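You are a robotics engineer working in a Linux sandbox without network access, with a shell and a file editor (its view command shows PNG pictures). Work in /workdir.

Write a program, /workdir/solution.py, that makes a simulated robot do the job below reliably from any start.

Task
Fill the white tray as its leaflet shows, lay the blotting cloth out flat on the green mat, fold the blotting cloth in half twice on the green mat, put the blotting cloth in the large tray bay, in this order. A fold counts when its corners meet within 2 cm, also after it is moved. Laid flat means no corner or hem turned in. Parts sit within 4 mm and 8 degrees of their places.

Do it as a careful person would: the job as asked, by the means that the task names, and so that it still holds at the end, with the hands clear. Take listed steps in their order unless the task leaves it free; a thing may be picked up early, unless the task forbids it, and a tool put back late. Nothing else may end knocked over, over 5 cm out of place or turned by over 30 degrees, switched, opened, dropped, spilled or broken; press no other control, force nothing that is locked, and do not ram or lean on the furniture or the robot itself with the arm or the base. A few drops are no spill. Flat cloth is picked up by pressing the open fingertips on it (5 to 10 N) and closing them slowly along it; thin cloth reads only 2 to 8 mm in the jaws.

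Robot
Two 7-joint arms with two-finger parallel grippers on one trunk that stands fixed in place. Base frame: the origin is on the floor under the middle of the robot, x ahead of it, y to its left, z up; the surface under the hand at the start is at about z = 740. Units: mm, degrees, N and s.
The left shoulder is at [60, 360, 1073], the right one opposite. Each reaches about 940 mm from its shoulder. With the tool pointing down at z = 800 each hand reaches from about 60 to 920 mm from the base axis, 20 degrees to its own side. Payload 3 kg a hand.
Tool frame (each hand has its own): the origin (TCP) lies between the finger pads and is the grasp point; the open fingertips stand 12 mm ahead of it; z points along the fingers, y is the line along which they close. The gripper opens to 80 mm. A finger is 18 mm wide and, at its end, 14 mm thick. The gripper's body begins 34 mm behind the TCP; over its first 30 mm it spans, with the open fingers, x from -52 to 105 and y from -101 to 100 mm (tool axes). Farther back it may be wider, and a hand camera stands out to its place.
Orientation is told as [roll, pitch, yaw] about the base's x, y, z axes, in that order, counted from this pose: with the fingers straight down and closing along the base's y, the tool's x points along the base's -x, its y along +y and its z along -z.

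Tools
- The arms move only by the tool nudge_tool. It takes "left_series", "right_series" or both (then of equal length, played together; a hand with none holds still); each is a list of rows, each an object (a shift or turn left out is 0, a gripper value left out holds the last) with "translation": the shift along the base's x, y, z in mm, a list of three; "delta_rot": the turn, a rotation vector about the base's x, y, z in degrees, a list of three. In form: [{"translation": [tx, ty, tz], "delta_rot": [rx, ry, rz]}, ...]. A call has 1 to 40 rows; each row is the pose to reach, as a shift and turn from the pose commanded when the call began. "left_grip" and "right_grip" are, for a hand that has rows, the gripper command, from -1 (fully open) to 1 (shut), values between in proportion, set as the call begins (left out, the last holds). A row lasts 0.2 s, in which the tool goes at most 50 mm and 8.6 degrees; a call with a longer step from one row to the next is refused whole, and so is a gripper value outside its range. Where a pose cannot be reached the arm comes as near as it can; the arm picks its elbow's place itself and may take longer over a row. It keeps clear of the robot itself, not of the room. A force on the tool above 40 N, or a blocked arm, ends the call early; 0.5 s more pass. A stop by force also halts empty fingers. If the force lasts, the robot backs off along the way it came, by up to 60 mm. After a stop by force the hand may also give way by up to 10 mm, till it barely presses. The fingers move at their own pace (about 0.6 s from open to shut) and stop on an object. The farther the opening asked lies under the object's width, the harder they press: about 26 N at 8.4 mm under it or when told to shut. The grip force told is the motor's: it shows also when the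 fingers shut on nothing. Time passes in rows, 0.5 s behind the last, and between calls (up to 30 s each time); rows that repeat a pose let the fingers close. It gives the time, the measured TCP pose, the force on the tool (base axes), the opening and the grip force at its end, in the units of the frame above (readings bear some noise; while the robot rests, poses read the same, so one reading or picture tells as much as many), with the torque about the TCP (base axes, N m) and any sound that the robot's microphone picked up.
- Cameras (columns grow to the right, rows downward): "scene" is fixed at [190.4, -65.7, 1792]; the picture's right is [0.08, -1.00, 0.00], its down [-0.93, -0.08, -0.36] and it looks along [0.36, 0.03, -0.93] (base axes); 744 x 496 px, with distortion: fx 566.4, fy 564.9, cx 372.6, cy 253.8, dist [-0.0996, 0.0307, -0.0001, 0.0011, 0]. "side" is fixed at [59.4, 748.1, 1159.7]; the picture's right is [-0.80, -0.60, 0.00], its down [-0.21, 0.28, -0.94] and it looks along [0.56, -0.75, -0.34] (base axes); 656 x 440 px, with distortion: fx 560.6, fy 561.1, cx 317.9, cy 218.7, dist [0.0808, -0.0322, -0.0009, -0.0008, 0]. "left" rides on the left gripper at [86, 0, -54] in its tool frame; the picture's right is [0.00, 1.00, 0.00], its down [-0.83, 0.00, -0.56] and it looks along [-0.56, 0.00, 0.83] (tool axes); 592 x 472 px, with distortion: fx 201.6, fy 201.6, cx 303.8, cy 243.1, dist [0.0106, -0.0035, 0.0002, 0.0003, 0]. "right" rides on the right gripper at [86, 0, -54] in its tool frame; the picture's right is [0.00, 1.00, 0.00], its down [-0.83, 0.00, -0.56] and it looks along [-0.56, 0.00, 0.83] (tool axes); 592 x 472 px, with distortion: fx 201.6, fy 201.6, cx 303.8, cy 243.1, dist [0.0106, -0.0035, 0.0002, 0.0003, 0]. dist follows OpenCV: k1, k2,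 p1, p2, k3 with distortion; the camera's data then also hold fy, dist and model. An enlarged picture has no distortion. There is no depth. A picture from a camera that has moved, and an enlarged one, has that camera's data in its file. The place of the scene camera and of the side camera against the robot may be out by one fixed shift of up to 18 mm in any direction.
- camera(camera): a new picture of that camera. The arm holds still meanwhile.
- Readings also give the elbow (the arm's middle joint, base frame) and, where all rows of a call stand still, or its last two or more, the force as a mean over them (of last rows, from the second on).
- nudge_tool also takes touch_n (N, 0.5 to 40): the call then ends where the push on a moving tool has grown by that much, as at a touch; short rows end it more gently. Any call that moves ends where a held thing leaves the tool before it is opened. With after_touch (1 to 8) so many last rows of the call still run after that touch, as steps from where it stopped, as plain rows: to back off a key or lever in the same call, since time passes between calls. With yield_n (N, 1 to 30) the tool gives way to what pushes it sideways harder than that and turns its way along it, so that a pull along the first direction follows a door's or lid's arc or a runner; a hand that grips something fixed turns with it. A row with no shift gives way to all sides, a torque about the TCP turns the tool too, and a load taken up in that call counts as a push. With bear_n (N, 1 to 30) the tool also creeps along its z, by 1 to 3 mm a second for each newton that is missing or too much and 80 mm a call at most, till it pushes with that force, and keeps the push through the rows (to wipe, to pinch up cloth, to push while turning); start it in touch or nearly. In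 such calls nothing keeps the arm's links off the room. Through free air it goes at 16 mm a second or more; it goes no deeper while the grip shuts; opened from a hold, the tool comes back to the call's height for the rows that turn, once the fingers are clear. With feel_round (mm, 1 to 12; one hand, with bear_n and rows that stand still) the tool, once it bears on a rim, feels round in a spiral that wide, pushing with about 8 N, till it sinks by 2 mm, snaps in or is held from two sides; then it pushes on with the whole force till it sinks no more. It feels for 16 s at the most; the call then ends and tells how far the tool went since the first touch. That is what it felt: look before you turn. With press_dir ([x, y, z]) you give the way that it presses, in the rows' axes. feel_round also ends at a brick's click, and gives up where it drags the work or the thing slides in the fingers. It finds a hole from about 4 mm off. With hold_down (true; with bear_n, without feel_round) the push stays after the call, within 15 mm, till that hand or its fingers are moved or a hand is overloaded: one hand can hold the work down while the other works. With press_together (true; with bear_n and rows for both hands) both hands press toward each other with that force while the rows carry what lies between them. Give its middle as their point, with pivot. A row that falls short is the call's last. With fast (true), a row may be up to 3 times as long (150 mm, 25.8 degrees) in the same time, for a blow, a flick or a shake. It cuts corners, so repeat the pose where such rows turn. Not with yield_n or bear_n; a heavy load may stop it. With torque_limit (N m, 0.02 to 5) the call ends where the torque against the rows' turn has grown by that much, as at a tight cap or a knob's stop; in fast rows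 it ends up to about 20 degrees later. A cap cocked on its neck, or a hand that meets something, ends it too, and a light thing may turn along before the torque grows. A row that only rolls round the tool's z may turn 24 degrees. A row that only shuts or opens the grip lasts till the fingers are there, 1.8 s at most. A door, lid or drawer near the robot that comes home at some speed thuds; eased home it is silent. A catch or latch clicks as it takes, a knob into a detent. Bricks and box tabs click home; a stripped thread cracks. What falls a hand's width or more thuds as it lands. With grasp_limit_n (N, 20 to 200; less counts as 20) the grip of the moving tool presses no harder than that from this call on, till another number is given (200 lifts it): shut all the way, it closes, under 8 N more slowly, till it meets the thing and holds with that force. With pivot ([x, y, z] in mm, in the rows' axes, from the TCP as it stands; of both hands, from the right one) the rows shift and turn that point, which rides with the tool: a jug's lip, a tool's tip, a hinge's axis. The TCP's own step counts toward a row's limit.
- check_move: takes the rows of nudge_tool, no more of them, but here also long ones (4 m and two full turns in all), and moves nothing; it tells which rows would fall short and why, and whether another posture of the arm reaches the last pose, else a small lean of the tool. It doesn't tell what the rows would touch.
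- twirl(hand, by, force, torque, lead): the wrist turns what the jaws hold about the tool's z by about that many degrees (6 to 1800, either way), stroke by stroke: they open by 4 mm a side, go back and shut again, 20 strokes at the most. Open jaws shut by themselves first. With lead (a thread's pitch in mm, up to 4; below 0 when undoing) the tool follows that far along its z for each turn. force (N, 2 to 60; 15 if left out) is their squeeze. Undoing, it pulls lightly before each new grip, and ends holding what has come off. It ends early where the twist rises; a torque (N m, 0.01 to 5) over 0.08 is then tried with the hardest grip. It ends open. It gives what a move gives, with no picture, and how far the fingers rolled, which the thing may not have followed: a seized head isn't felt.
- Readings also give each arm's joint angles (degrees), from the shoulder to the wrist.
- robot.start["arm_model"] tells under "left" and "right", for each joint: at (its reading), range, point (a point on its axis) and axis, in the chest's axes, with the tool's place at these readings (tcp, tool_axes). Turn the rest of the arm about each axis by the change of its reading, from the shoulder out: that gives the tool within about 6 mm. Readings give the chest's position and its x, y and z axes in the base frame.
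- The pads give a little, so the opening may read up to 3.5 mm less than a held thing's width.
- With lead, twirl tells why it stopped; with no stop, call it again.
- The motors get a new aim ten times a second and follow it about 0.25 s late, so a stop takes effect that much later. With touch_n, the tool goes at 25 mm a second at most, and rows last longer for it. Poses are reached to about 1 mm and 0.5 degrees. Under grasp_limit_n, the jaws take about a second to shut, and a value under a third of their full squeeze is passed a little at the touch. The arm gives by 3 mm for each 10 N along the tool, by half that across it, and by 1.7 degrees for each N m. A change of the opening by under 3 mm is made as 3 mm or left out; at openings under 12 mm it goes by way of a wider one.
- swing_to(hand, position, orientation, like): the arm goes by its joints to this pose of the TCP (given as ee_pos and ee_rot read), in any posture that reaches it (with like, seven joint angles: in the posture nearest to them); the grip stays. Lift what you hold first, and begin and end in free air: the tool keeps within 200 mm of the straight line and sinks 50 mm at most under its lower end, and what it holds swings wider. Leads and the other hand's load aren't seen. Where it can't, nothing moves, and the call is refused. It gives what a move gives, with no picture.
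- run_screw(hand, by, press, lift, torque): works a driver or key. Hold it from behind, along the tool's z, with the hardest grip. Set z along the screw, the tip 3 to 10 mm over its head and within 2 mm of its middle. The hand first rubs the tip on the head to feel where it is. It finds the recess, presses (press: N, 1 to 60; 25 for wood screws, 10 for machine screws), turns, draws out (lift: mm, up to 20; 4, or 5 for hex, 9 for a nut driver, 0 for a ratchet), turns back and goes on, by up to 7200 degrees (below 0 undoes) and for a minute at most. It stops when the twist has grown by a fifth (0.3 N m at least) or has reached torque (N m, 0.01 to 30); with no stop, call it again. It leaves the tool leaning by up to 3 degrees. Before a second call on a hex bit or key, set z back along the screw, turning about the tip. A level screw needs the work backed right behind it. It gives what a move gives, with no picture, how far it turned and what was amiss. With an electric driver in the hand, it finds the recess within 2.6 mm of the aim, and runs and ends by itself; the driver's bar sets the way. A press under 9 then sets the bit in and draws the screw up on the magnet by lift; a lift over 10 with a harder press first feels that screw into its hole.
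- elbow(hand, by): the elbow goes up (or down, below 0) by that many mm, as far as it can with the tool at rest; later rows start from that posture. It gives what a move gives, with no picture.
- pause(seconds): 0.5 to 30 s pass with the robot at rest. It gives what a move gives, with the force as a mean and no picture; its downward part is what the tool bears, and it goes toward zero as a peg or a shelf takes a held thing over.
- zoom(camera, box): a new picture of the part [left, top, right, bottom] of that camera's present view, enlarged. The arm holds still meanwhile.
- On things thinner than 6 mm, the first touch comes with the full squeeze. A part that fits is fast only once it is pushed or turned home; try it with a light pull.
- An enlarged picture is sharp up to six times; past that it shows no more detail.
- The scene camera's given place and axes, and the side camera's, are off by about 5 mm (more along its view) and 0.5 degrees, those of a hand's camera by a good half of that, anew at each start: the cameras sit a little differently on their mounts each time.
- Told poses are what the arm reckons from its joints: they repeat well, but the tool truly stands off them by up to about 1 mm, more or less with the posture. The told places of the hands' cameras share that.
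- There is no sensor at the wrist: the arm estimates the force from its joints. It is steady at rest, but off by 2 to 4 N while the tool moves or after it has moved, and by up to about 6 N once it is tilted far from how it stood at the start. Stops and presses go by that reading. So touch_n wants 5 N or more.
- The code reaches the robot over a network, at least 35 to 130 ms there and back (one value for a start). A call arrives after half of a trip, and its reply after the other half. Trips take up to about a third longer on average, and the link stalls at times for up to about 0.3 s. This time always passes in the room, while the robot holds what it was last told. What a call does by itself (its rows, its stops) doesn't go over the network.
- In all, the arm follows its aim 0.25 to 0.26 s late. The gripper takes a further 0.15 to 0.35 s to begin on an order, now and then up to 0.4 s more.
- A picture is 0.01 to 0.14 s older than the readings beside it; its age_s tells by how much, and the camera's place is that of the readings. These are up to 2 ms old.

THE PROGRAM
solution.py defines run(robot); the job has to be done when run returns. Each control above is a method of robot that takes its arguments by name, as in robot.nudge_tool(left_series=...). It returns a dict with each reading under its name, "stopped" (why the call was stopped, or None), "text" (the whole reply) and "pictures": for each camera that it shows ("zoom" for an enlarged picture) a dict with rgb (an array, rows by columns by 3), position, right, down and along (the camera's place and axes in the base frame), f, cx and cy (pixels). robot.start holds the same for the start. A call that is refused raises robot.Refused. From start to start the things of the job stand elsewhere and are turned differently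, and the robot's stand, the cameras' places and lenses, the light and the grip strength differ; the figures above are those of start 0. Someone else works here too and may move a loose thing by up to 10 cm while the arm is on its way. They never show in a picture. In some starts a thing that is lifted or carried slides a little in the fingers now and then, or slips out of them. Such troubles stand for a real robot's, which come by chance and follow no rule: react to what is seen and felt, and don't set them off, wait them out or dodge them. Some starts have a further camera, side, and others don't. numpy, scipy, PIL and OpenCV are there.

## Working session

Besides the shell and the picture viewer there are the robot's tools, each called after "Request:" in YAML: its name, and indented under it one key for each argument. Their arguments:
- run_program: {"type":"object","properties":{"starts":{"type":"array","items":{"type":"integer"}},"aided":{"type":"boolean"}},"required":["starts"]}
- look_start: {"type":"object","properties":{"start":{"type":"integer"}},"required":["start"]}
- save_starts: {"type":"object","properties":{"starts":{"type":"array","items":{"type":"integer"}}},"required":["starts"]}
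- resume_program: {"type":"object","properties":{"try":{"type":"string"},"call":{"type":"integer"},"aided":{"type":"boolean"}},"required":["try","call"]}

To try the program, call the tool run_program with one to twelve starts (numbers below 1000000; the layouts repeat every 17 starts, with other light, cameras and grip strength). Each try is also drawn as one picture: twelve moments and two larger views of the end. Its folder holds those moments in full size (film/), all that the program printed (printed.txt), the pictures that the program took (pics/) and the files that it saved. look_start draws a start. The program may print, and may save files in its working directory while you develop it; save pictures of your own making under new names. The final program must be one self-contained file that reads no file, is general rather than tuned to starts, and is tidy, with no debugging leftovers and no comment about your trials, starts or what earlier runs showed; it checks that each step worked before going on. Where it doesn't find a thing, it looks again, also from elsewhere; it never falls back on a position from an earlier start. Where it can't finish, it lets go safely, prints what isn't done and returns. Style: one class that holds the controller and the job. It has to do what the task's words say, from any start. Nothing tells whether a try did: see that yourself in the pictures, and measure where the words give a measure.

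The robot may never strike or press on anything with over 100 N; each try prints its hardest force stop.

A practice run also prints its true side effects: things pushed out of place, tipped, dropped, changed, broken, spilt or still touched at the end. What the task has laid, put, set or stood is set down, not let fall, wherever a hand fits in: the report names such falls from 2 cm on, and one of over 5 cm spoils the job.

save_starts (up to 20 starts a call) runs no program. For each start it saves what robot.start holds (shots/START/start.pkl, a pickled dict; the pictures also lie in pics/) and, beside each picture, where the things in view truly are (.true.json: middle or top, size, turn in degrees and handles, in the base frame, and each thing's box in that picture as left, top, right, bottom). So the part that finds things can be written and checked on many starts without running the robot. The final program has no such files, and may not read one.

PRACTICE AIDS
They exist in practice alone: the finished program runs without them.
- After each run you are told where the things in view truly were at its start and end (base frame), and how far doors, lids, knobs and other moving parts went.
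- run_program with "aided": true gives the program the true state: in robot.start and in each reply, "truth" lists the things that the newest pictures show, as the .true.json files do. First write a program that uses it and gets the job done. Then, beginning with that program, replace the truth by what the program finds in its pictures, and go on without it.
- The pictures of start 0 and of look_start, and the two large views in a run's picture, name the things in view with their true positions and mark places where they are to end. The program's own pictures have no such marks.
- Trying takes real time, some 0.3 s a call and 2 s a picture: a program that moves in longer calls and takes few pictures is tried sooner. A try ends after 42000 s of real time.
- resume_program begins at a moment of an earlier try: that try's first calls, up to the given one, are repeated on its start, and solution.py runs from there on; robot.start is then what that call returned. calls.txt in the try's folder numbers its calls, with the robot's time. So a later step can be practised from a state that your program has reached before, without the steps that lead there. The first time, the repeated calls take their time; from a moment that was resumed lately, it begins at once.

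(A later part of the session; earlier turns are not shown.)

Request:
run_program:
  starts: [0,1,2,3,5,7,9,10,12,13,14,15]
  aided: true

```text
start 0: the program ran to its end; ended at 282 s after 141 calls; force stops 0; side effects: none; picture: runs/052_start0/film.png
truly, at the start (base frame, mm): build-up tray middle [523.0, 42.0, 752.0], turned 110.0 degrees; welled mixing plate middle [729.0, 245.0, 747.0], turned 1.0 degrees; rinsing cup middle [709.0, 353.0, 765.0], turned -118.0 degrees; build-up brush middle [740.0, 14.0, 763.0], turned -89.0 degrees; blotting cloth middle [522.0, 296.0, 742.0], its own corners [[376.0, 333.0, 741.0], [398.0, 206.0, 741.0], [655.0, 198.0, 741.0], [606.0, 227.0, 752.0]], 59% lying open; green mat top [555.0, -255.0, 740.0], turned -90.0 degrees; large tray bay top [472.0, 24.0, 744.0], turned 110.0 degrees; premolar section middle [800.0, -103.0, 762.0], turned -90.0 degrees; premolar die middle [800.0, -144.0, 760.0], turned -90.0 degrees; wooden brush rest middle [739.0, 27.0, 752.0], turned -89.0 degrees; incisor section middle [801.0, -186.0, 763.0], turned -90.0 degrees; molar die middle [800.0, -228.0, 760.0], turned -90.0 degrees; double molar section middle [845.0, -102.0, 762.0], turned -90.0 degrees; canine die middle [845.0, -144.0, 760.0], turned -90.0 degrees; single molar section middle [845.0, -186.0, 762.0], turned -90.0 degrees
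truly, at the end (base frame, mm): build-up tray middle [522.0, 31.0, 752.0], turned 110.0 degrees; welled mixing plate middle [729.0, 245.0, 747.0], turned 1.0 degrees; rinsing cup middle [709.0, 353.0, 765.0], turned -118.0 degrees; build-up brush middle [740.0, 14.0, 763.0], turned -89.0 degrees; blotting cloth middle [469.0, 7.0, 748.0], its own corners [[440.0, -87.0, 748.0], [443.0, -80.0, 745.0], [446.0, -80.0, 749.0], [439.0, -83.0, 749.0]], 26% lying open; green mat top [555.0, -255.0, 740.0], turned -90.0 degrees; large tray bay top [472.0, 12.0, 744.0], turned 110.0 degrees
w 2.3 2.3 S 1 0.99 1.004 [110,92,90,88] z 749.0
w 2.3 2.3 S 2 [1,5,1] [-2,-8,9] [280,136,276,136]
lv -4 E 60.0 over -4 w 4.9 lo -3 [12,110,13],[21,111,5] | rel -4 [1,100,14],[11,107,5] | un 0 [-11,6,0],[-2,6,2] | un 3 [-11,8,0],[-3,6,2] | S 3 GAP 14 [[1,4,1],[-11,8,0],[-3,6,2]] [130,146,127,141] 760.0
w 4.6 S 4 GAP 9 [[-3,-7,3],[-4,-3,4],[3,0,4]] [136,135,136,142] 762.0

start 1: the program ran to its end; ended at 305 s after 143 calls; force stops 1, the hardest at 40 N; side effects: none; picture: runs/052_start1/film.png
truly, at the start (base frame, mm): build-up tray middle [572.0, -49.0, 752.0], turned -157.0 degrees; welled mixing plate middle [748.0, 207.0, 747.0], turned -87.0 degrees; rinsing cup middle [746.0, 304.0, 765.0], turned 85.0 degrees; build-up brush middle [816.0, 158.0, 744.0], turned 83.0 degrees; blotting cloth middle [567.0, 256.0, 742.0], its own corners [[418.0, 282.0, 741.0], [450.0, 156.0, 741.0], [707.0, 168.0, 741.0], [656.0, 193.0, 752.0]], 60% lying open; green mat top [605.0, -305.0, 740.0], turned -90.0 degrees; large tray bay top [593.0, -99.0, 744.0], turned -157.0 degrees; premolar section middle [850.0, -153.0, 762.0], turned -90.0 degrees; premolar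 die middle [850.0, -194.0, 760.0], turned -90.0 degrees; incisor section middle [851.0, -236.0, 763.0], turned -90.0 degrees; molar die middle [850.0, -278.0, 760.0], turned -90.0 degrees; double molar section middle [895.0, -152.0, 762.0], turned -90.0 degrees; canine die middle [895.0, -194.0, 760.0], turned -90.0 degrees; single molar section middle [895.0, -236.0, 762.0], turned -90.0 degrees; wooden brush rest middle [781.0, 74.0, 752.0], turned -101.0 degrees; die rack middle [895.0, -215.0, 753.0], turned -90.0 degrees
truly, at the end (base frame, mm): build-up tray middle [572.0, -26.0, 752.0], turned -177.0 degrees; welled mixing plate middle [748.0, 207.0, 747.0], turned -87.0 degrees; rinsing cup middle [746.0, 304.0, 765.0], turned 85.0 degrees; build-up brush middle [816.0, 158.0, 744.0], turned 83.0 degrees; blotting cloth middle [575.0, -79.0, 749.0], its own corners [[518.0, -152.0, 745.0], [518.0, -149.0, 745.0], [509.0, -145.0, 750.0], [507.0, -144.0, 745.0]], 27% lying open; green mat top [605.0, -305.0, 740.0], turned -90.0 degrees; large tray bay top [575.0, -80.0, 744.0], turned -177.0 degrees
w 2.5 2.2 S 1 0.98 0.991 [96,93,95,99] z 750.0
w 2.5 2.2 S 2 [-1,2,0] [-5,-5,5] [273,134,279,130]
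lv -7 E 34.0 over -4 w 4.0 lo -2 [-1,58,28],[7,66,10] | rel -2 [-14,3,0],[-7,5,3] | un 0 [-15,3,0],[-8,5,3] | un 2 [-15,3,0],[-8,5,3] | S 3 GAP 15 [[-1,2,0],[-15,3,0],[-8,5,3]] [132,135,141,139] 756.0
STOP ['grip', 'shut_on_cloth', 'put_away'] stopped in row 1 (right hand): the force 273.5
w 3.5 S 4 GAP 14 [[0,-3,0],[-11,5,0],[-9,4,5]] [130,134,138,143] 760.0

start 2: the program ran to its end; ended at 310 s after 147 calls; force stops 0; side effects: none; picture: runs/052_start2/film.png
truly, at the start (base frame, mm): build-up tray middle [582.0, -47.0, 752.0], turned 15.0 degrees; welled mixing plate middle [757.0, 234.0, 747.0], turned -91.0 degrees; rinsing cup middle [817.0, 324.0, 765.0], turned -179.0 degrees; build-up brush middle [823.0, 192.0, 744.0], turned -97.0 degrees; blotting cloth middle [572.0, 246.0, 742.0], its own corners [[426.0, 283.0, 741.0], [448.0, 156.0, 741.0], [705.0, 148.0, 741.0], [656.0, 177.0, 752.0]], 59% lying open; green mat top [605.0, -305.0, 740.0], turned -90.0 degrees; large tray bay top [568.0, 5.0, 744.0], turned 15.0 degrees; incisor section middle [851.0, -236.0, 763.0], turned -90.0 degrees; premolar die middle [850.0, -194.0, 760.0], turned -90.0 degrees; molar die middle [850.0, -278.0, 760.0], turned -90.0 degrees; premolar section middle [850.0, -153.0, 762.0], turned -90.0 degrees; single molar section middle [895.0, -236.0, 762.0], turned -90.0 degrees; canine die middle [895.0, -194.0, 760.0], turned -90.0 degrees; canine section middle [895.0, -278.0, 763.0], turned -90.0 degrees; double molar section middle [895.0, -152.0, 762.0], turned -90.0 degrees; die rack middle [895.0, -215.0, 753.0], turned -90.0 degrees
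truly, at the end (base frame, mm): build-up tray middle [583.0, -31.0, 752.0], turned 1.0 degrees; welled mixing plate middle [757.0, 234.0, 747.0], turned -91.0 degrees; rinsing cup middle [817.0, 324.0, 765.0], turned -179.0 degrees; build-up brush middle [823.0, 192.0, 744.0], turned -97.0 degrees; blotting cloth middle [587.0, 24.0, 748.0], its own corners [[519.0, -46.0, 753.0], [517.0, -37.0, 745.0], [528.0, -36.0, 756.0], [521.0, -47.0, 754.0]], 26% lying open; green mat top [605.0, -305.0, 740.0], turned -90.0 degrees; large tray bay top [583.0, 23.0, 744.0], turned 1.0 degrees
w 3.3 2.9 short 70 S 1 1.0 1.014 [102,95,88,84] z 749.0
w 2.2 2.4 S 2 [-1,5,0] [-2,-7,-2] [283,135,276,135]
lv 2 E 60.0 over 1 w 5.1 lo 0 [23,114,7],[38,117,9] | rel -2 [-2,97,13],[14,109,9] | un 2 [18,81,18],[14,105,21] | un 6 [-11,4,2],[4,18,24] | S 3 GAP 30 [[-2,4,0],[-11,4,2],[4,18,24]] [136,136,139,141] 765.0
w 3.7 S 4 GAP 16 [[2,-9,8],[4,-10,9],[11,1,11]] [139,139,132,139] 762.0

start 3: the program ran to its end; ended at 161 s after 73 calls; force stops 0; side effects: none; picture: runs/052_start3/film.png
truly, at the start (base frame, mm): build-up tray middle [418.0, -139.0, 752.0], turned 174.0 degrees; welled mixing plate middle [666.0, 179.0, 747.0], turned 90.0 degrees; rinsing cup middle [685.0, 291.0, 765.0], turned 95.0 degrees; build-up brush middle [669.0, 133.0, 759.0], turned 117.0 degrees; blotting cloth middle [404.0, 193.0, 743.0], its own corners [[260.0, 232.0, 741.0], [279.0, 105.0, 741.0], [535.0, 93.0, 741.0], [487.0, 123.0, 752.0]], 59% lying open; green mat top [455.0, -355.0, 740.0], turned -90.0 degrees; large tray bay top [413.0, -193.0, 744.0], turned 174.0 degrees; wooden brush rest middle [645.0, -23.0, 752.0], turned -90.0 degrees; premolar section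 middle [700.0, -203.0, 762.0], turned -90.0 degrees; premolar die middle [700.0, -244.0, 760.0], turned -90.0 degrees; incisor section middle [701.0, -286.0, 763.0], turned -90.0 degrees; molar die middle [700.0, -328.0, 760.0], turned -90.0 degrees; double molar section middle [745.0, -202.0, 762.0], turned -90.0 degrees; canine die middle [745.0, -244.0, 760.0], turned -90.0 degrees; single molar section middle [745.0, -286.0, 762.0], turned -90.0 degrees; build-up tray leaflet middle [865.0, 75.0, 873.0], turned -96.0 degrees
truly, at the end (base frame, mm): build-up tray middle [419.0, -95.0, 752.0], turned 180.0 degrees; welled mixing plate middle [666.0, 179.0, 747.0], turned 90.0 degrees; rinsing cup middle [685.0, 291.0, 765.0], turned 95.0 degrees; build-up brush middle [669.0, 133.0, 759.0], turned 117.0 degrees; blotting cloth middle [544.0, -419.0, 741.0], its own corners [[425.0, -568.0, 741.0], [693.0, -542.0, 741.0], [657.0, -265.0, 741.0], [394.0, -307.0, 745.0]], 98% lying open; green mat top [455.0, -355.0, 740.0], turned -90.0 degrees; large tray bay top [418.0, -149.0, 744.0], turned 180.0 degrees; ball nut middle [535.0, -593.0, 752.0], turned -90.0 degrees; ball nut middle [535.0, -727.0, 752.0], turned -90.0 degrees; joint cover middle [602.0, -593.0, 747.0], turned -90.0 degrees; joint cover middle [602.0, -727.0, 747.0], turned -90.0 degrees
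w 2.3 2.1 S 0 0.98 0.998 [104,95,93,92] z 747.0

start 5: the program ran to its end; ended at 258 s after 127 calls; force stops 0; side effects: none; picture: runs/052_start5/film.png
truly, at the start (base frame, mm): build-up tray middle [523.0, -11.0, 752.0], turned 85.0 degrees; welled mixing plate middle [746.0, 240.0, 747.0], turned -90.0 degrees; rinsing cup middle [715.0, 365.0, 765.0], turned -61.0 degrees; build-up brush middle [758.0, 158.0, 753.0], turned -81.0 degrees; blotting cloth middle [522.0, 296.0, 742.0], its own corners [[376.0, 333.0, 741.0], [398.0, 206.0, 741.0], [655.0, 198.0, 741.0], [606.0, 227.0, 752.0]], 59% lying open; green mat top [555.0, -255.0, 740.0], turned -90.0 degrees; large tray bay top [470.0, -6.0, 744.0], turned 85.0 degrees; premolar section middle [800.0, -103.0, 762.0], turned -90.0 degrees; premolar die middle [800.0, -144.0, 760.0], turned -90.0 degrees; build-up tray leaflet middle [894.0, 176.0, 873.0], turned -88.0 degrees; wooden brush rest middle [745.0, 77.0, 752.0], turned -90.0 degrees; incisor section middle [801.0, -186.0, 763.0], turned -90.0 degrees; molar die middle [800.0, -228.0, 760.0], turned -90.0 degrees; double molar section middle [845.0, -102.0, 762.0], turned -90.0 degrees; canine die middle [845.0, -144.0, 760.0], turned -90.0 degrees; single molar section middle [845.0, -186.0, 762.0], turned -90.0 degrees
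truly, at the end (base frame, mm): build-up tray middle [523.0, -11.0, 752.0], turned 85.0 degrees; welled mixing plate middle [746.0, 240.0, 747.0], turned -90.0 degrees; rinsing cup middle [715.0, 365.0, 765.0], turned -61.0 degrees; build-up brush middle [758.0, 158.0, 753.0], turned -81.0 degrees; blotting cloth middle [468.0, -21.0, 750.0], its own corners [[404.0, -94.0, 745.0], [402.0, -66.0, 745.0], [406.0, -89.0, 748.0], [402.0, -89.0, 746.0]], 25% lying open; green mat top [555.0, -255.0, 740.0], turned -90.0 degrees; large tray bay top [470.0, -6.0, 744.0], turned 85.0 degrees
w 2.3 2.0 S 1 0.99 1.013 [98,92,92,90] z 746.0
w 2.3 2.3 S 2 [1,5,2] [-2,-7,3] [280,136,277,133]
lv -6 E 60.0 over -4 w 5.6 lo -1 [13,108,10],[19,109,5] | rel -3 [-4,90,7],[-1,97,4] | un 2 [-8,8,1],[-1,7,2] | un 6 [-8,7,1],[-1,6,2] | S 3 GAP 11 [[1,4,1],[-8,7,1],[-1,6,2]] [130,144,127,139] 759.0
w 4.0 S 4 GAP 28 [[2,-28,0],[0,-23,1],[4,-23,3]] [139,129,132,139] 766.0

start 7: the program ran to its end; ended at 296 s after 144 calls; force stops 1, the hardest at 40 N; side effects: none; picture: runs/052_start7/film.png
truly, at the start (base frame, mm): build-up tray middle [591.0, -134.0, 752.0], turned -156.0 degrees; welled mixing plate middle [820.0, 153.0, 747.0], turned 34.0 degrees; rinsing cup middle [709.0, 309.0, 765.0], turned 28.0 degrees; build-up brush middle [838.0, -40.0, 763.0], turned -116.0 degrees; blotting cloth middle [555.0, 192.0, 743.0], its own corners [[409.0, 230.0, 741.0], [431.0, 101.0, 741.0], [688.0, 95.0, 741.0], [638.0, 123.0, 753.0]], 59% lying open; green mat top [605.0, -355.0, 740.0], turned -90.0 degrees; large tray bay top [614.0, -183.0, 744.0], turned -156.0 degrees; premolar die middle [850.0, -244.0, 760.0], turned -90.0 degrees; premolar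 section middle [850.0, -203.0, 762.0], turned -90.0 degrees; incisor section middle [851.0, -286.0, 763.0], turned -90.0 degrees; molar die middle [850.0, -328.0, 760.0], turned -90.0 degrees; canine die middle [895.0, -244.0, 760.0], turned -90.0 degrees; double molar section middle [895.0, -202.0, 762.0], turned -90.0 degrees; single molar section middle [895.0, -286.0, 762.0], turned -90.0 degrees; die rack middle [895.0, -265.0, 753.0], turned -90.0 degrees; canine section middle [895.0, -328.0, 763.0], turned -90.0 degrees
truly, at the end (base frame, mm): build-up tray middle [592.0, -92.0, 752.0], turned -175.0 degrees; welled mixing plate middle [820.0, 153.0, 747.0], turned 34.0 degrees; rinsing cup middle [709.0, 309.0, 765.0], turned 28.0 degrees; build-up brush middle [838.0, -40.0, 763.0], turned -116.0 degrees; blotting cloth middle [586.0, -150.0, 748.0], its own corners [[524.0, -229.0, 745.0], [524.0, -217.0, 745.0], [527.0, -221.0, 754.0], [519.0, -219.0, 752.0]], 26% lying open; green mat top [605.0, -355.0, 740.0], turned -90.0 degrees; large tray bay top [596.0, -146.0, 744.0], turned -175.0 degrees
w 2.2 2.2 short 50 S 1 0.98 1.02 [104,93,92,87] z 747.0
w 2.2 2.2 S 2 [-1,1,0] [-13,-11,2] [270,135,277,136]
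lv 10 E 34.0 over -4 w 3.2 lo -5 [2,58,22],[17,62,3] | rel -5 [-7,1,1],[4,-1,11] | un -2 [-9,2,1],[2,-1,2] | un 1 [-8,2,1],[2,-1,2] | S 3 GAP 10 [[-1,1,0],[-8,2,1],[2,-1,2]] [137,134,139,138] 758.0
STOP ['grip', 'shut_on_cloth', 'put_away'] stopped in row 1 (right hand): the force 264.8
w 3.2 S 4 GAP 13 [[0,-12,0],[-5,-2,7],[3,-4,9]] [145,133,136,139] 763.0

start 9: the program ran to its end; ended at 299 s after 146 calls; force stops 0; side effects: none; picture: runs/052_start9/film.png
truly, at the start (base frame, mm): build-up tray middle [577.0, -73.0, 752.0], turned -14.0 degrees; welled mixing plate middle [812.0, 237.0, 747.0], turned -107.0 degrees; rinsing cup middle [778.0, 344.0, 765.0], turned -141.0 degrees; build-up brush middle [847.0, 148.0, 744.0], turned 91.0 degrees; blotting cloth middle [562.0, 254.0, 742.0], its own corners [[421.0, 309.0, 741.0], [428.0, 179.0, 741.0], [682.0, 142.0, 741.0], [638.0, 176.0, 752.0]], 59% lying open; green mat top [605.0, -305.0, 740.0], turned -90.0 degrees; large tray bay top [591.0, -20.0, 744.0], turned -14.0 degrees; premolar section middle [850.0, -153.0, 762.0], turned -90.0 degrees; premolar die middle [850.0, -194.0, 760.0], turned -90.0 degrees; incisor section middle [851.0, -236.0, 763.0], turned -90.0 degrees; molar die middle [850.0, -278.0, 760.0], turned -90.0 degrees; wooden brush rest middle [795.0, 27.0, 752.0], turned -90.0 degrees; double molar section middle [895.0, -152.0, 762.0], turned -90.0 degrees; canine die middle [895.0, -194.0, 760.0], turned -90.0 degrees; single molar section middle [895.0, -236.0, 762.0], turned -90.0 degrees; die rack middle [895.0, -215.0, 753.0], turned -90.0 degrees
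truly, at the end (base frame, mm): build-up tray middle [578.0, -33.0, 752.0], turned 1.0 degrees; welled mixing plate middle [812.0, 237.0, 747.0], turned -107.0 degrees; rinsing cup middle [778.0, 344.0, 765.0], turned -141.0 degrees; build-up brush middle [847.0, 148.0, 744.0], turned 91.0 degrees; blotting cloth middle [570.0, 20.0, 748.0], its own corners [[504.0, -52.0, 749.0], [506.0, -45.0, 745.0], [503.0, -41.0, 749.0], [501.0, -44.0, 748.0]], 26% lying open; green mat top [605.0, -305.0, 740.0], turned -90.0 degrees; large tray bay top [577.0, 21.0, 744.0], turned 1.0 degrees
w 2.2 2.1 short 70 S 1 0.99 1.013 [96,93,90,88] z 746.0
w 1.9 2.1 S 2 [0,5,0] [-4,-7,1] [281,133,279,131]
lv 2 E 60.0 over 1 w 7.0 lo -2 [21,112,9],[27,114,5] | rel -3 [10,103,7],[18,110,5] | un -3 [-8,10,2],[-1,12,3] | un 5 [-6,10,2],[-1,12,3] | S 3 GAP 12 [[0,5,0],[-6,10,2],[-1,12,3]] [137,134,132,136] 760.0
w 4.0 S 4 GAP 11 [[-2,-7,4],[-5,1,3],[-3,4,4]] [136,130,138,138] 762.0

start 10: the program ran to its end; ended at 288 s after 140 calls; force stops 0; side effects: none; picture: runs/052_start10/film.png
truly, at the start (base frame, mm): build-up tray middle [529.0, -44.0, 752.0], turned 89.0 degrees; welled mixing plate middle [750.0, 101.0, 747.0], turned -105.0 degrees; rinsing cup middle [703.0, 217.0, 765.0], turned 73.0 degrees; build-up brush middle [779.0, 215.0, 744.0], turned 101.0 degrees; blotting cloth middle [522.0, 196.0, 742.0], its own corners [[376.0, 233.0, 741.0], [398.0, 106.0, 741.0], [655.0, 98.0, 741.0], [606.0, 127.0, 752.0]], 59% lying open; green mat top [555.0, -355.0, 740.0], turned -90.0 degrees; large tray bay top [475.0, -43.0, 744.0], turned 89.0 degrees; premolar section middle [800.0, -203.0, 762.0], turned -90.0 degrees; premolar die middle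 [800.0, -244.0, 760.0], turned -90.0 degrees; wooden brush rest middle [745.0, -23.0, 752.0], turned -90.0 degrees; incisor section middle [801.0, -286.0, 763.0], turned -90.0 degrees; molar die middle [800.0, -328.0, 760.0], turned -90.0 degrees
truly, at the end (base frame, mm): build-up tray middle [516.0, -63.0, 752.0], turned 89.0 degrees; welled mixing plate middle [750.0, 101.0, 747.0], turned -105.0 degrees; rinsing cup middle [703.0, 217.0, 765.0], turned 73.0 degrees; build-up brush middle [779.0, 215.0, 744.0], turned 101.0 degrees; blotting cloth middle [435.0, -86.0, 748.0], its own corners [[376.0, -148.0, 748.0], [372.0, -140.0, 745.0], [369.0, -163.0, 756.0], [369.0, -158.0, 745.0]], 28% lying open; green mat top [555.0, -355.0, 740.0], turned -90.0 degrees; large tray bay top [462.0, -62.0, 744.0], turned 89.0 degrees
w 1.8 2.2 S 1 0.98 1.004 [108,93,87,91] z 750.0
w 2.5 2.2 S 2 [2,2,1] [-6,-7,1] [279,138,277,132]
lv 0 E 34.0 over 1 w 3.2 lo -2 [2,53,26],[11,62,18] | rel -13 [-9,-12,0],[-1,-13,1] | un -9 [-9,-12,0],[-3,-12,1] | un -6 [-10,-12,0],[-3,-13,1] | S 3 GAP 18 [[1,2,1],[-10,-12,0],[-3,-13,1]] [137,134,150,139] 757.0
w 3.6 S 4 GAP 26 [[4,-8,3],[-3,-18,0],[-3,-23,11]] [145,131,144,139] 761.0

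start 12: the program ran to its end; ended at 288 s after 140 calls; force stops 1, the hardest at 40 N; side effects: none; picture: runs/052_start12/film.png
truly, at the start (base frame, mm): build-up tray middle [508.0, 62.0, 752.0], turned 163.0 degrees; welled mixing plate middle [711.0, 270.0, 747.0], turned 176.0 degrees; rinsing cup middle [763.0, 403.0, 765.0], turned -57.0 degrees; build-up brush middle [771.0, 117.0, 763.0], turned -108.0 degrees; blotting cloth middle [500.0, 361.0, 743.0], its own corners [[359.0, 408.0, 741.0], [371.0, 277.0, 741.0], [625.0, 253.0, 741.0], [578.0, 286.0, 752.0]], 60% lying open; green mat top [555.0, -205.0, 740.0], turned -90.0 degrees; large tray bay top [492.0, 10.0, 744.0], turned 163.0 degrees; incisor section middle [801.0, -136.0, 763.0], turned -90.0 degrees; premolar die middle [800.0, -94.0, 760.0], turned -90.0 degrees; molar die middle [800.0, -178.0, 760.0], turned -90.0 degrees; premolar section middle [800.0, -53.0, 762.0], turned -90.0 degrees; single molar section middle [845.0, -136.0, 762.0], turned -90.0 degrees; canine die middle [845.0, -94.0, 760.0], turned -90.0 degrees; canine section middle [845.0, -178.0, 763.0], turned -90.0 degrees; double molar section middle [845.0, -52.0, 762.0], turned -90.0 degrees; die rack middle [845.0, -115.0, 753.0], turned -90.0 degrees
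truly, at the end (base frame, mm): build-up tray middle [508.0, 81.0, 752.0], turned 173.0 degrees; welled mixing plate middle [711.0, 270.0, 747.0], turned 176.0 degrees; rinsing cup middle [763.0, 403.0, 765.0], turned -57.0 degrees; build-up brush middle [771.0, 117.0, 763.0], turned -108.0 degrees; blotting cloth middle [494.0, 28.0, 748.0], its own corners [[427.0, -41.0, 746.0], [429.0, -37.0, 745.0], [428.0, -37.0, 753.0], [423.0, -36.0, 747.0]], 26% lying open; green mat top [555.0, -205.0, 740.0], turned -90.0 degrees; large tray bay top [502.0, 27.0, 744.0], turned 173.0 degrees
w 2.2 2.5 S 1 0.98 1.008 [104,90,82,93] z 748.0
w 2.2 2.2 S 2 [2,3,3] [-1,-6,7] [279,137,276,134]
lv 5 E 60.0 over -4 w 5.8 lo -2 [15,106,11],[19,109,7] | rel -3 [1,92,12],[1,97,4] | un 1 [-9,6,0],[-3,7,2] | un 4 [-9,5,0],[-4,6,2] | S 3 GAP 11 [[2,3,1],[-9,5,0],[-4,6,2]] [133,135,139,140] 757.0
STOP ['grip', 'shut_on_cloth', 'put_away'] stopped in row 1 (right hand): the force 255.6
w 4.3 S 4 GAP 8 [[-2,-4,1],[-6,1,2],[-1,0,8]] [139,130,137,140] 762.0

start 13: the program ran to its end; ended at 151 s after 70 calls; force stops 0; side effects: none; picture: runs/052_start13/film.png
truly, at the start (base frame, mm): build-up tray middle [472.0, 48.0, 752.0], turned 28.0 degrees; welled mixing plate middle [705.0, 303.0, 747.0], turned -78.0 degrees; rinsing cup middle [669.0, 415.0, 765.0], turned -75.0 degrees; build-up brush middle [733.0, 176.0, 744.0], turned 84.0 degrees; blotting cloth middle [481.0, 355.0, 742.0], its own corners [[337.0, 399.0, 741.0], [354.0, 270.0, 741.0], [610.0, 251.0, 741.0], [562.0, 282.0, 752.0]], 60% lying open; green mat top [505.0, -205.0, 740.0], turned -90.0 degrees; large tray bay top [447.0, 95.0, 744.0], turned 28.0 degrees; wooden brush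 rest middle [695.0, 127.0, 752.0], turned -90.0 degrees; build-up tray leaflet middle [870.0, 233.0, 873.0], turned -91.0 degrees
truly, at the end (base frame, mm): build-up tray middle [472.0, 72.0, 752.0], turned 9.0 degrees; welled mixing plate middle [705.0, 303.0, 747.0], turned -78.0 degrees; rinsing cup middle [669.0, 415.0, 765.0], turned -75.0 degrees; build-up brush middle [733.0, 176.0, 744.0], turned 84.0 degrees; blotting cloth middle [541.0, -268.0, 741.0], its own corners [[422.0, -417.0, 741.0], [690.0, -392.0, 741.0], [654.0, -115.0, 741.0], [391.0, -155.0, 747.0]], 98% lying open; green mat top [505.0, -205.0, 740.0], turned -90.0 degrees; large tray bay top [464.0, 125.0, 744.0], turned 9.0 degrees; ball nut middle [585.0, -577.0, 752.0], turned -90.0 degrees
w 2.2 2.2 S 0 0.98 1.001 [101,92,92,89] z 747.0

start 14: the program ran to its end; ended at 262 s after 127 calls; force stops 1, the hardest at 64 N; side effects: none; picture: runs/052_start14/film.png
truly, at the start (base frame, mm): build-up tray middle [515.0, -18.0, 752.0], turned -90.0 degrees; welled mixing plate middle [719.0, 164.0, 747.0], turned -109.0 degrees; rinsing cup middle [754.0, 265.0, 765.0], turned 149.0 degrees; build-up brush middle [743.0, -4.0, 763.0], turned -84.0 degrees; blotting cloth middle [537.0, 209.0, 743.0], its own corners [[391.0, 241.0, 741.0], [417.0, 114.0, 741.0], [672.0, 116.0, 741.0], [624.0, 144.0, 752.0]], 60% lying open; green mat top [555.0, -355.0, 740.0], turned -90.0 degrees; large tray bay top [569.0, -18.0, 744.0], turned -90.0 degrees; premolar die middle [800.0, -244.0, 760.0], turned -90.0 degrees; incisor section middle [801.0, -286.0, 763.0], turned -90.0 degrees; premolar section middle [800.0, -203.0, 762.0], turned -90.0 degrees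; molar die middle [800.0, -328.0, 760.0], turned -90.0 degrees; single molar section middle [845.0, -286.0, 762.0], turned -90.0 degrees; canine die middle [845.0, -244.0, 760.0], turned -90.0 degrees; double molar section middle [845.0, -202.0, 762.0], turned -90.0 degrees; canine section middle [845.0, -328.0, 763.0], turned -90.0 degrees; die rack middle [845.0, -265.0, 753.0], turned -90.0 degrees
truly, at the end (base frame, mm): build-up tray middle [515.0, -18.0, 752.0], turned -90.0 degrees; welled mixing plate middle [719.0, 164.0, 747.0], turned -109.0 degrees; rinsing cup middle [754.0, 265.0, 765.0], turned 149.0 degrees; build-up brush middle [743.0, -4.0, 763.0], turned -84.0 degrees; blotting cloth middle [551.0, -38.0, 753.0], its own corners [[487.0, -99.0, 746.0], [476.0, 18.0, 745.0], [471.0, -113.0, 755.0], [473.0, -98.0, 745.0]], 30% lying open; green mat top [555.0, -355.0, 740.0], turned -90.0 degrees; large tray bay top [569.0, -18.0, 744.0], turned -90.0 degrees
w 8.4 2.3 S 1 0.98 1.003 [107,92,92,93] z 749.0
w 2.3 2.3 S 2 [1,2,1] [-1,-8,10] [278,136,278,134]
lv -11 E 60.0 over 1 w 4.9 lo 0 [6,92,23],[16,101,7] | rel -6 [7,86,18],[11,94,5] | un 3 [58,81,17],[53,93,4] | un 4 [-13,-10,0],[-8,-1,2] | S 3 GAP 18 [[1,2,1],[-13,-10,0],[-8,-1,2]] [145,136,149,132] 755.0
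STOP ['grip', 'shut_on_cloth', 'put_away'] stopped in row 1 (right hand): the force 231.6
w 2.9 S 4 GAP 131 [[11,-117,1],[-3,-116,0],[-5,-131,10]] [138,149,80,167] 775.0

start 15: the program ran to its end; ended at 272 s after 131 calls; force stops 0; side effects: none; picture: runs/052_start15/film.png
truly, at the start (base frame, mm): build-up tray middle [574.0, -115.0, 752.0], turned 2.0 degrees; welled mixing plate middle [762.0, 104.0, 753.0], turned 171.0 degrees; rinsing cup middle [727.0, 219.0, 765.0], turned -79.0 degrees; build-up brush middle [784.0, 53.0, 745.0], turned 76.0 degrees; blotting cloth middle [504.0, 161.0, 743.0], its own corners [[359.0, 203.0, 741.0], [377.0, 74.0, 741.0], [633.0, 59.0, 741.0], [585.0, 90.0, 753.0]], 60% lying open; green mat top [555.0, -405.0, 740.0], turned -90.0 degrees; large tray bay top [572.0, -61.0, 744.0], turned 2.0 degrees; premolar die middle [800.0, -294.0, 760.0], turned -90.0 degrees; incisor section middle [801.0, -336.0, 763.0], turned -90.0 degrees; premolar section middle [800.0, -252.0, 762.0], turned -90.0 degrees; molar die middle [800.0, -378.0, 760.0], turned -90.0 degrees; single molar section middle [845.0, -336.0, 762.0], turned -90.0 degrees; canine die middle [845.0, -294.0, 760.0], turned -90.0 degrees; double molar section middle [845.0, -252.0, 762.0], turned -90.0 degrees; canine section middle [845.0, -378.0, 763.0], turned -90.0 degrees; wooden brush rest middle [739.0, -85.0, 752.0], turned -95.0 degrees
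truly, at the end (base frame, mm): build-up tray middle [574.0, -115.0, 752.0], turned 2.0 degrees; welled mixing plate middle [762.0, 104.0, 753.0], turned 171.0 degrees; rinsing cup middle [727.0, 219.0, 765.0], turned -79.0 degrees; build-up brush middle [784.0, 53.0, 745.0], turned 76.0 degrees; blotting cloth middle [570.0, -62.0, 748.0], its own corners [[507.0, -124.0, 745.0], [509.0, -121.0, 745.0], [502.0, -134.0, 750.0], [498.0, -133.0, 746.0]], 28% lying open; green mat top [555.0, -405.0, 740.0], turned -90.0 degrees; large tray bay top [572.0, -61.0, 744.0], turned 2.0 degrees
w 2.3 2.5 short 50 S 1 1.0 1.012 [96,92,90,88] z 745.0
w 2.3 2.3 S 2 [1,4,1] [-4,-8,4] [281,137,274,132]
lv -12 E 34.0 over 1 w 4.1 lo -2 [2,54,23],[8,58,4] | rel 4 [-5,-13,0],[1,-14,3] | un 9 [-5,-13,0],[1,-14,3] | un 11 [-5,-13,0],[0,-14,2] | S 3 GAP 18 [[2,4,1],[-5,-13,0],[0,-14,2]] [137,132,149,137] 757.0
w 4.1 S 4 GAP 16 [[-2,-3,0],[-11,-12,1],[-7,-13,5]] [137,129,153,139] 763.0
```

```bash
cd /workdir && ls dev && wc -l dev/p*.py
```

```text
b0.sh
b1.sh
b2.sh
base.py
edge.py
emb.py
keys.py
kin.py
last.sh
layouts.pkl
lv.py
meas1.py
meas2.py
mk.sh
mont.py
off.py
offc.py
offp.py
offv.py
old_p5.py
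p0_head.py
p1_shapes.py
p2_motion.py
p3_vision.py
p4_look.py
p5_cloth.py
p6_parts.py
p7_main.py
t_aid.py
t_all.py
t_butt.py
t_cal.py
t_cloth1.py
t_cloth2.py
t_cloth3.py
t_dry.py
t_emb.py
t_f2.py
t_f3.py
t_f4.py
t_fill.py
t_fold.py
t_fold2.py
t_head.py
t_head2.py
t_key.py
t_log.py
t_pack.py
t_pinch.py
t_pinch2.py
t_r1.py
t_r2.py
t_r3.py
t_rep.py
t_v1.py
t_v2.py
t_v3.py
tail.py
topv.py
truth.py
   90 dev/p0_head.py
  114 dev/p1_shapes.py
  149 dev/p2_motion.py
  273 dev/p3_vision.py
  192 dev/p4_look.py
  301 dev/p5_cloth.py
  272 dev/p6_parts.py
   86 dev/p7_main.py
 1477 total
```

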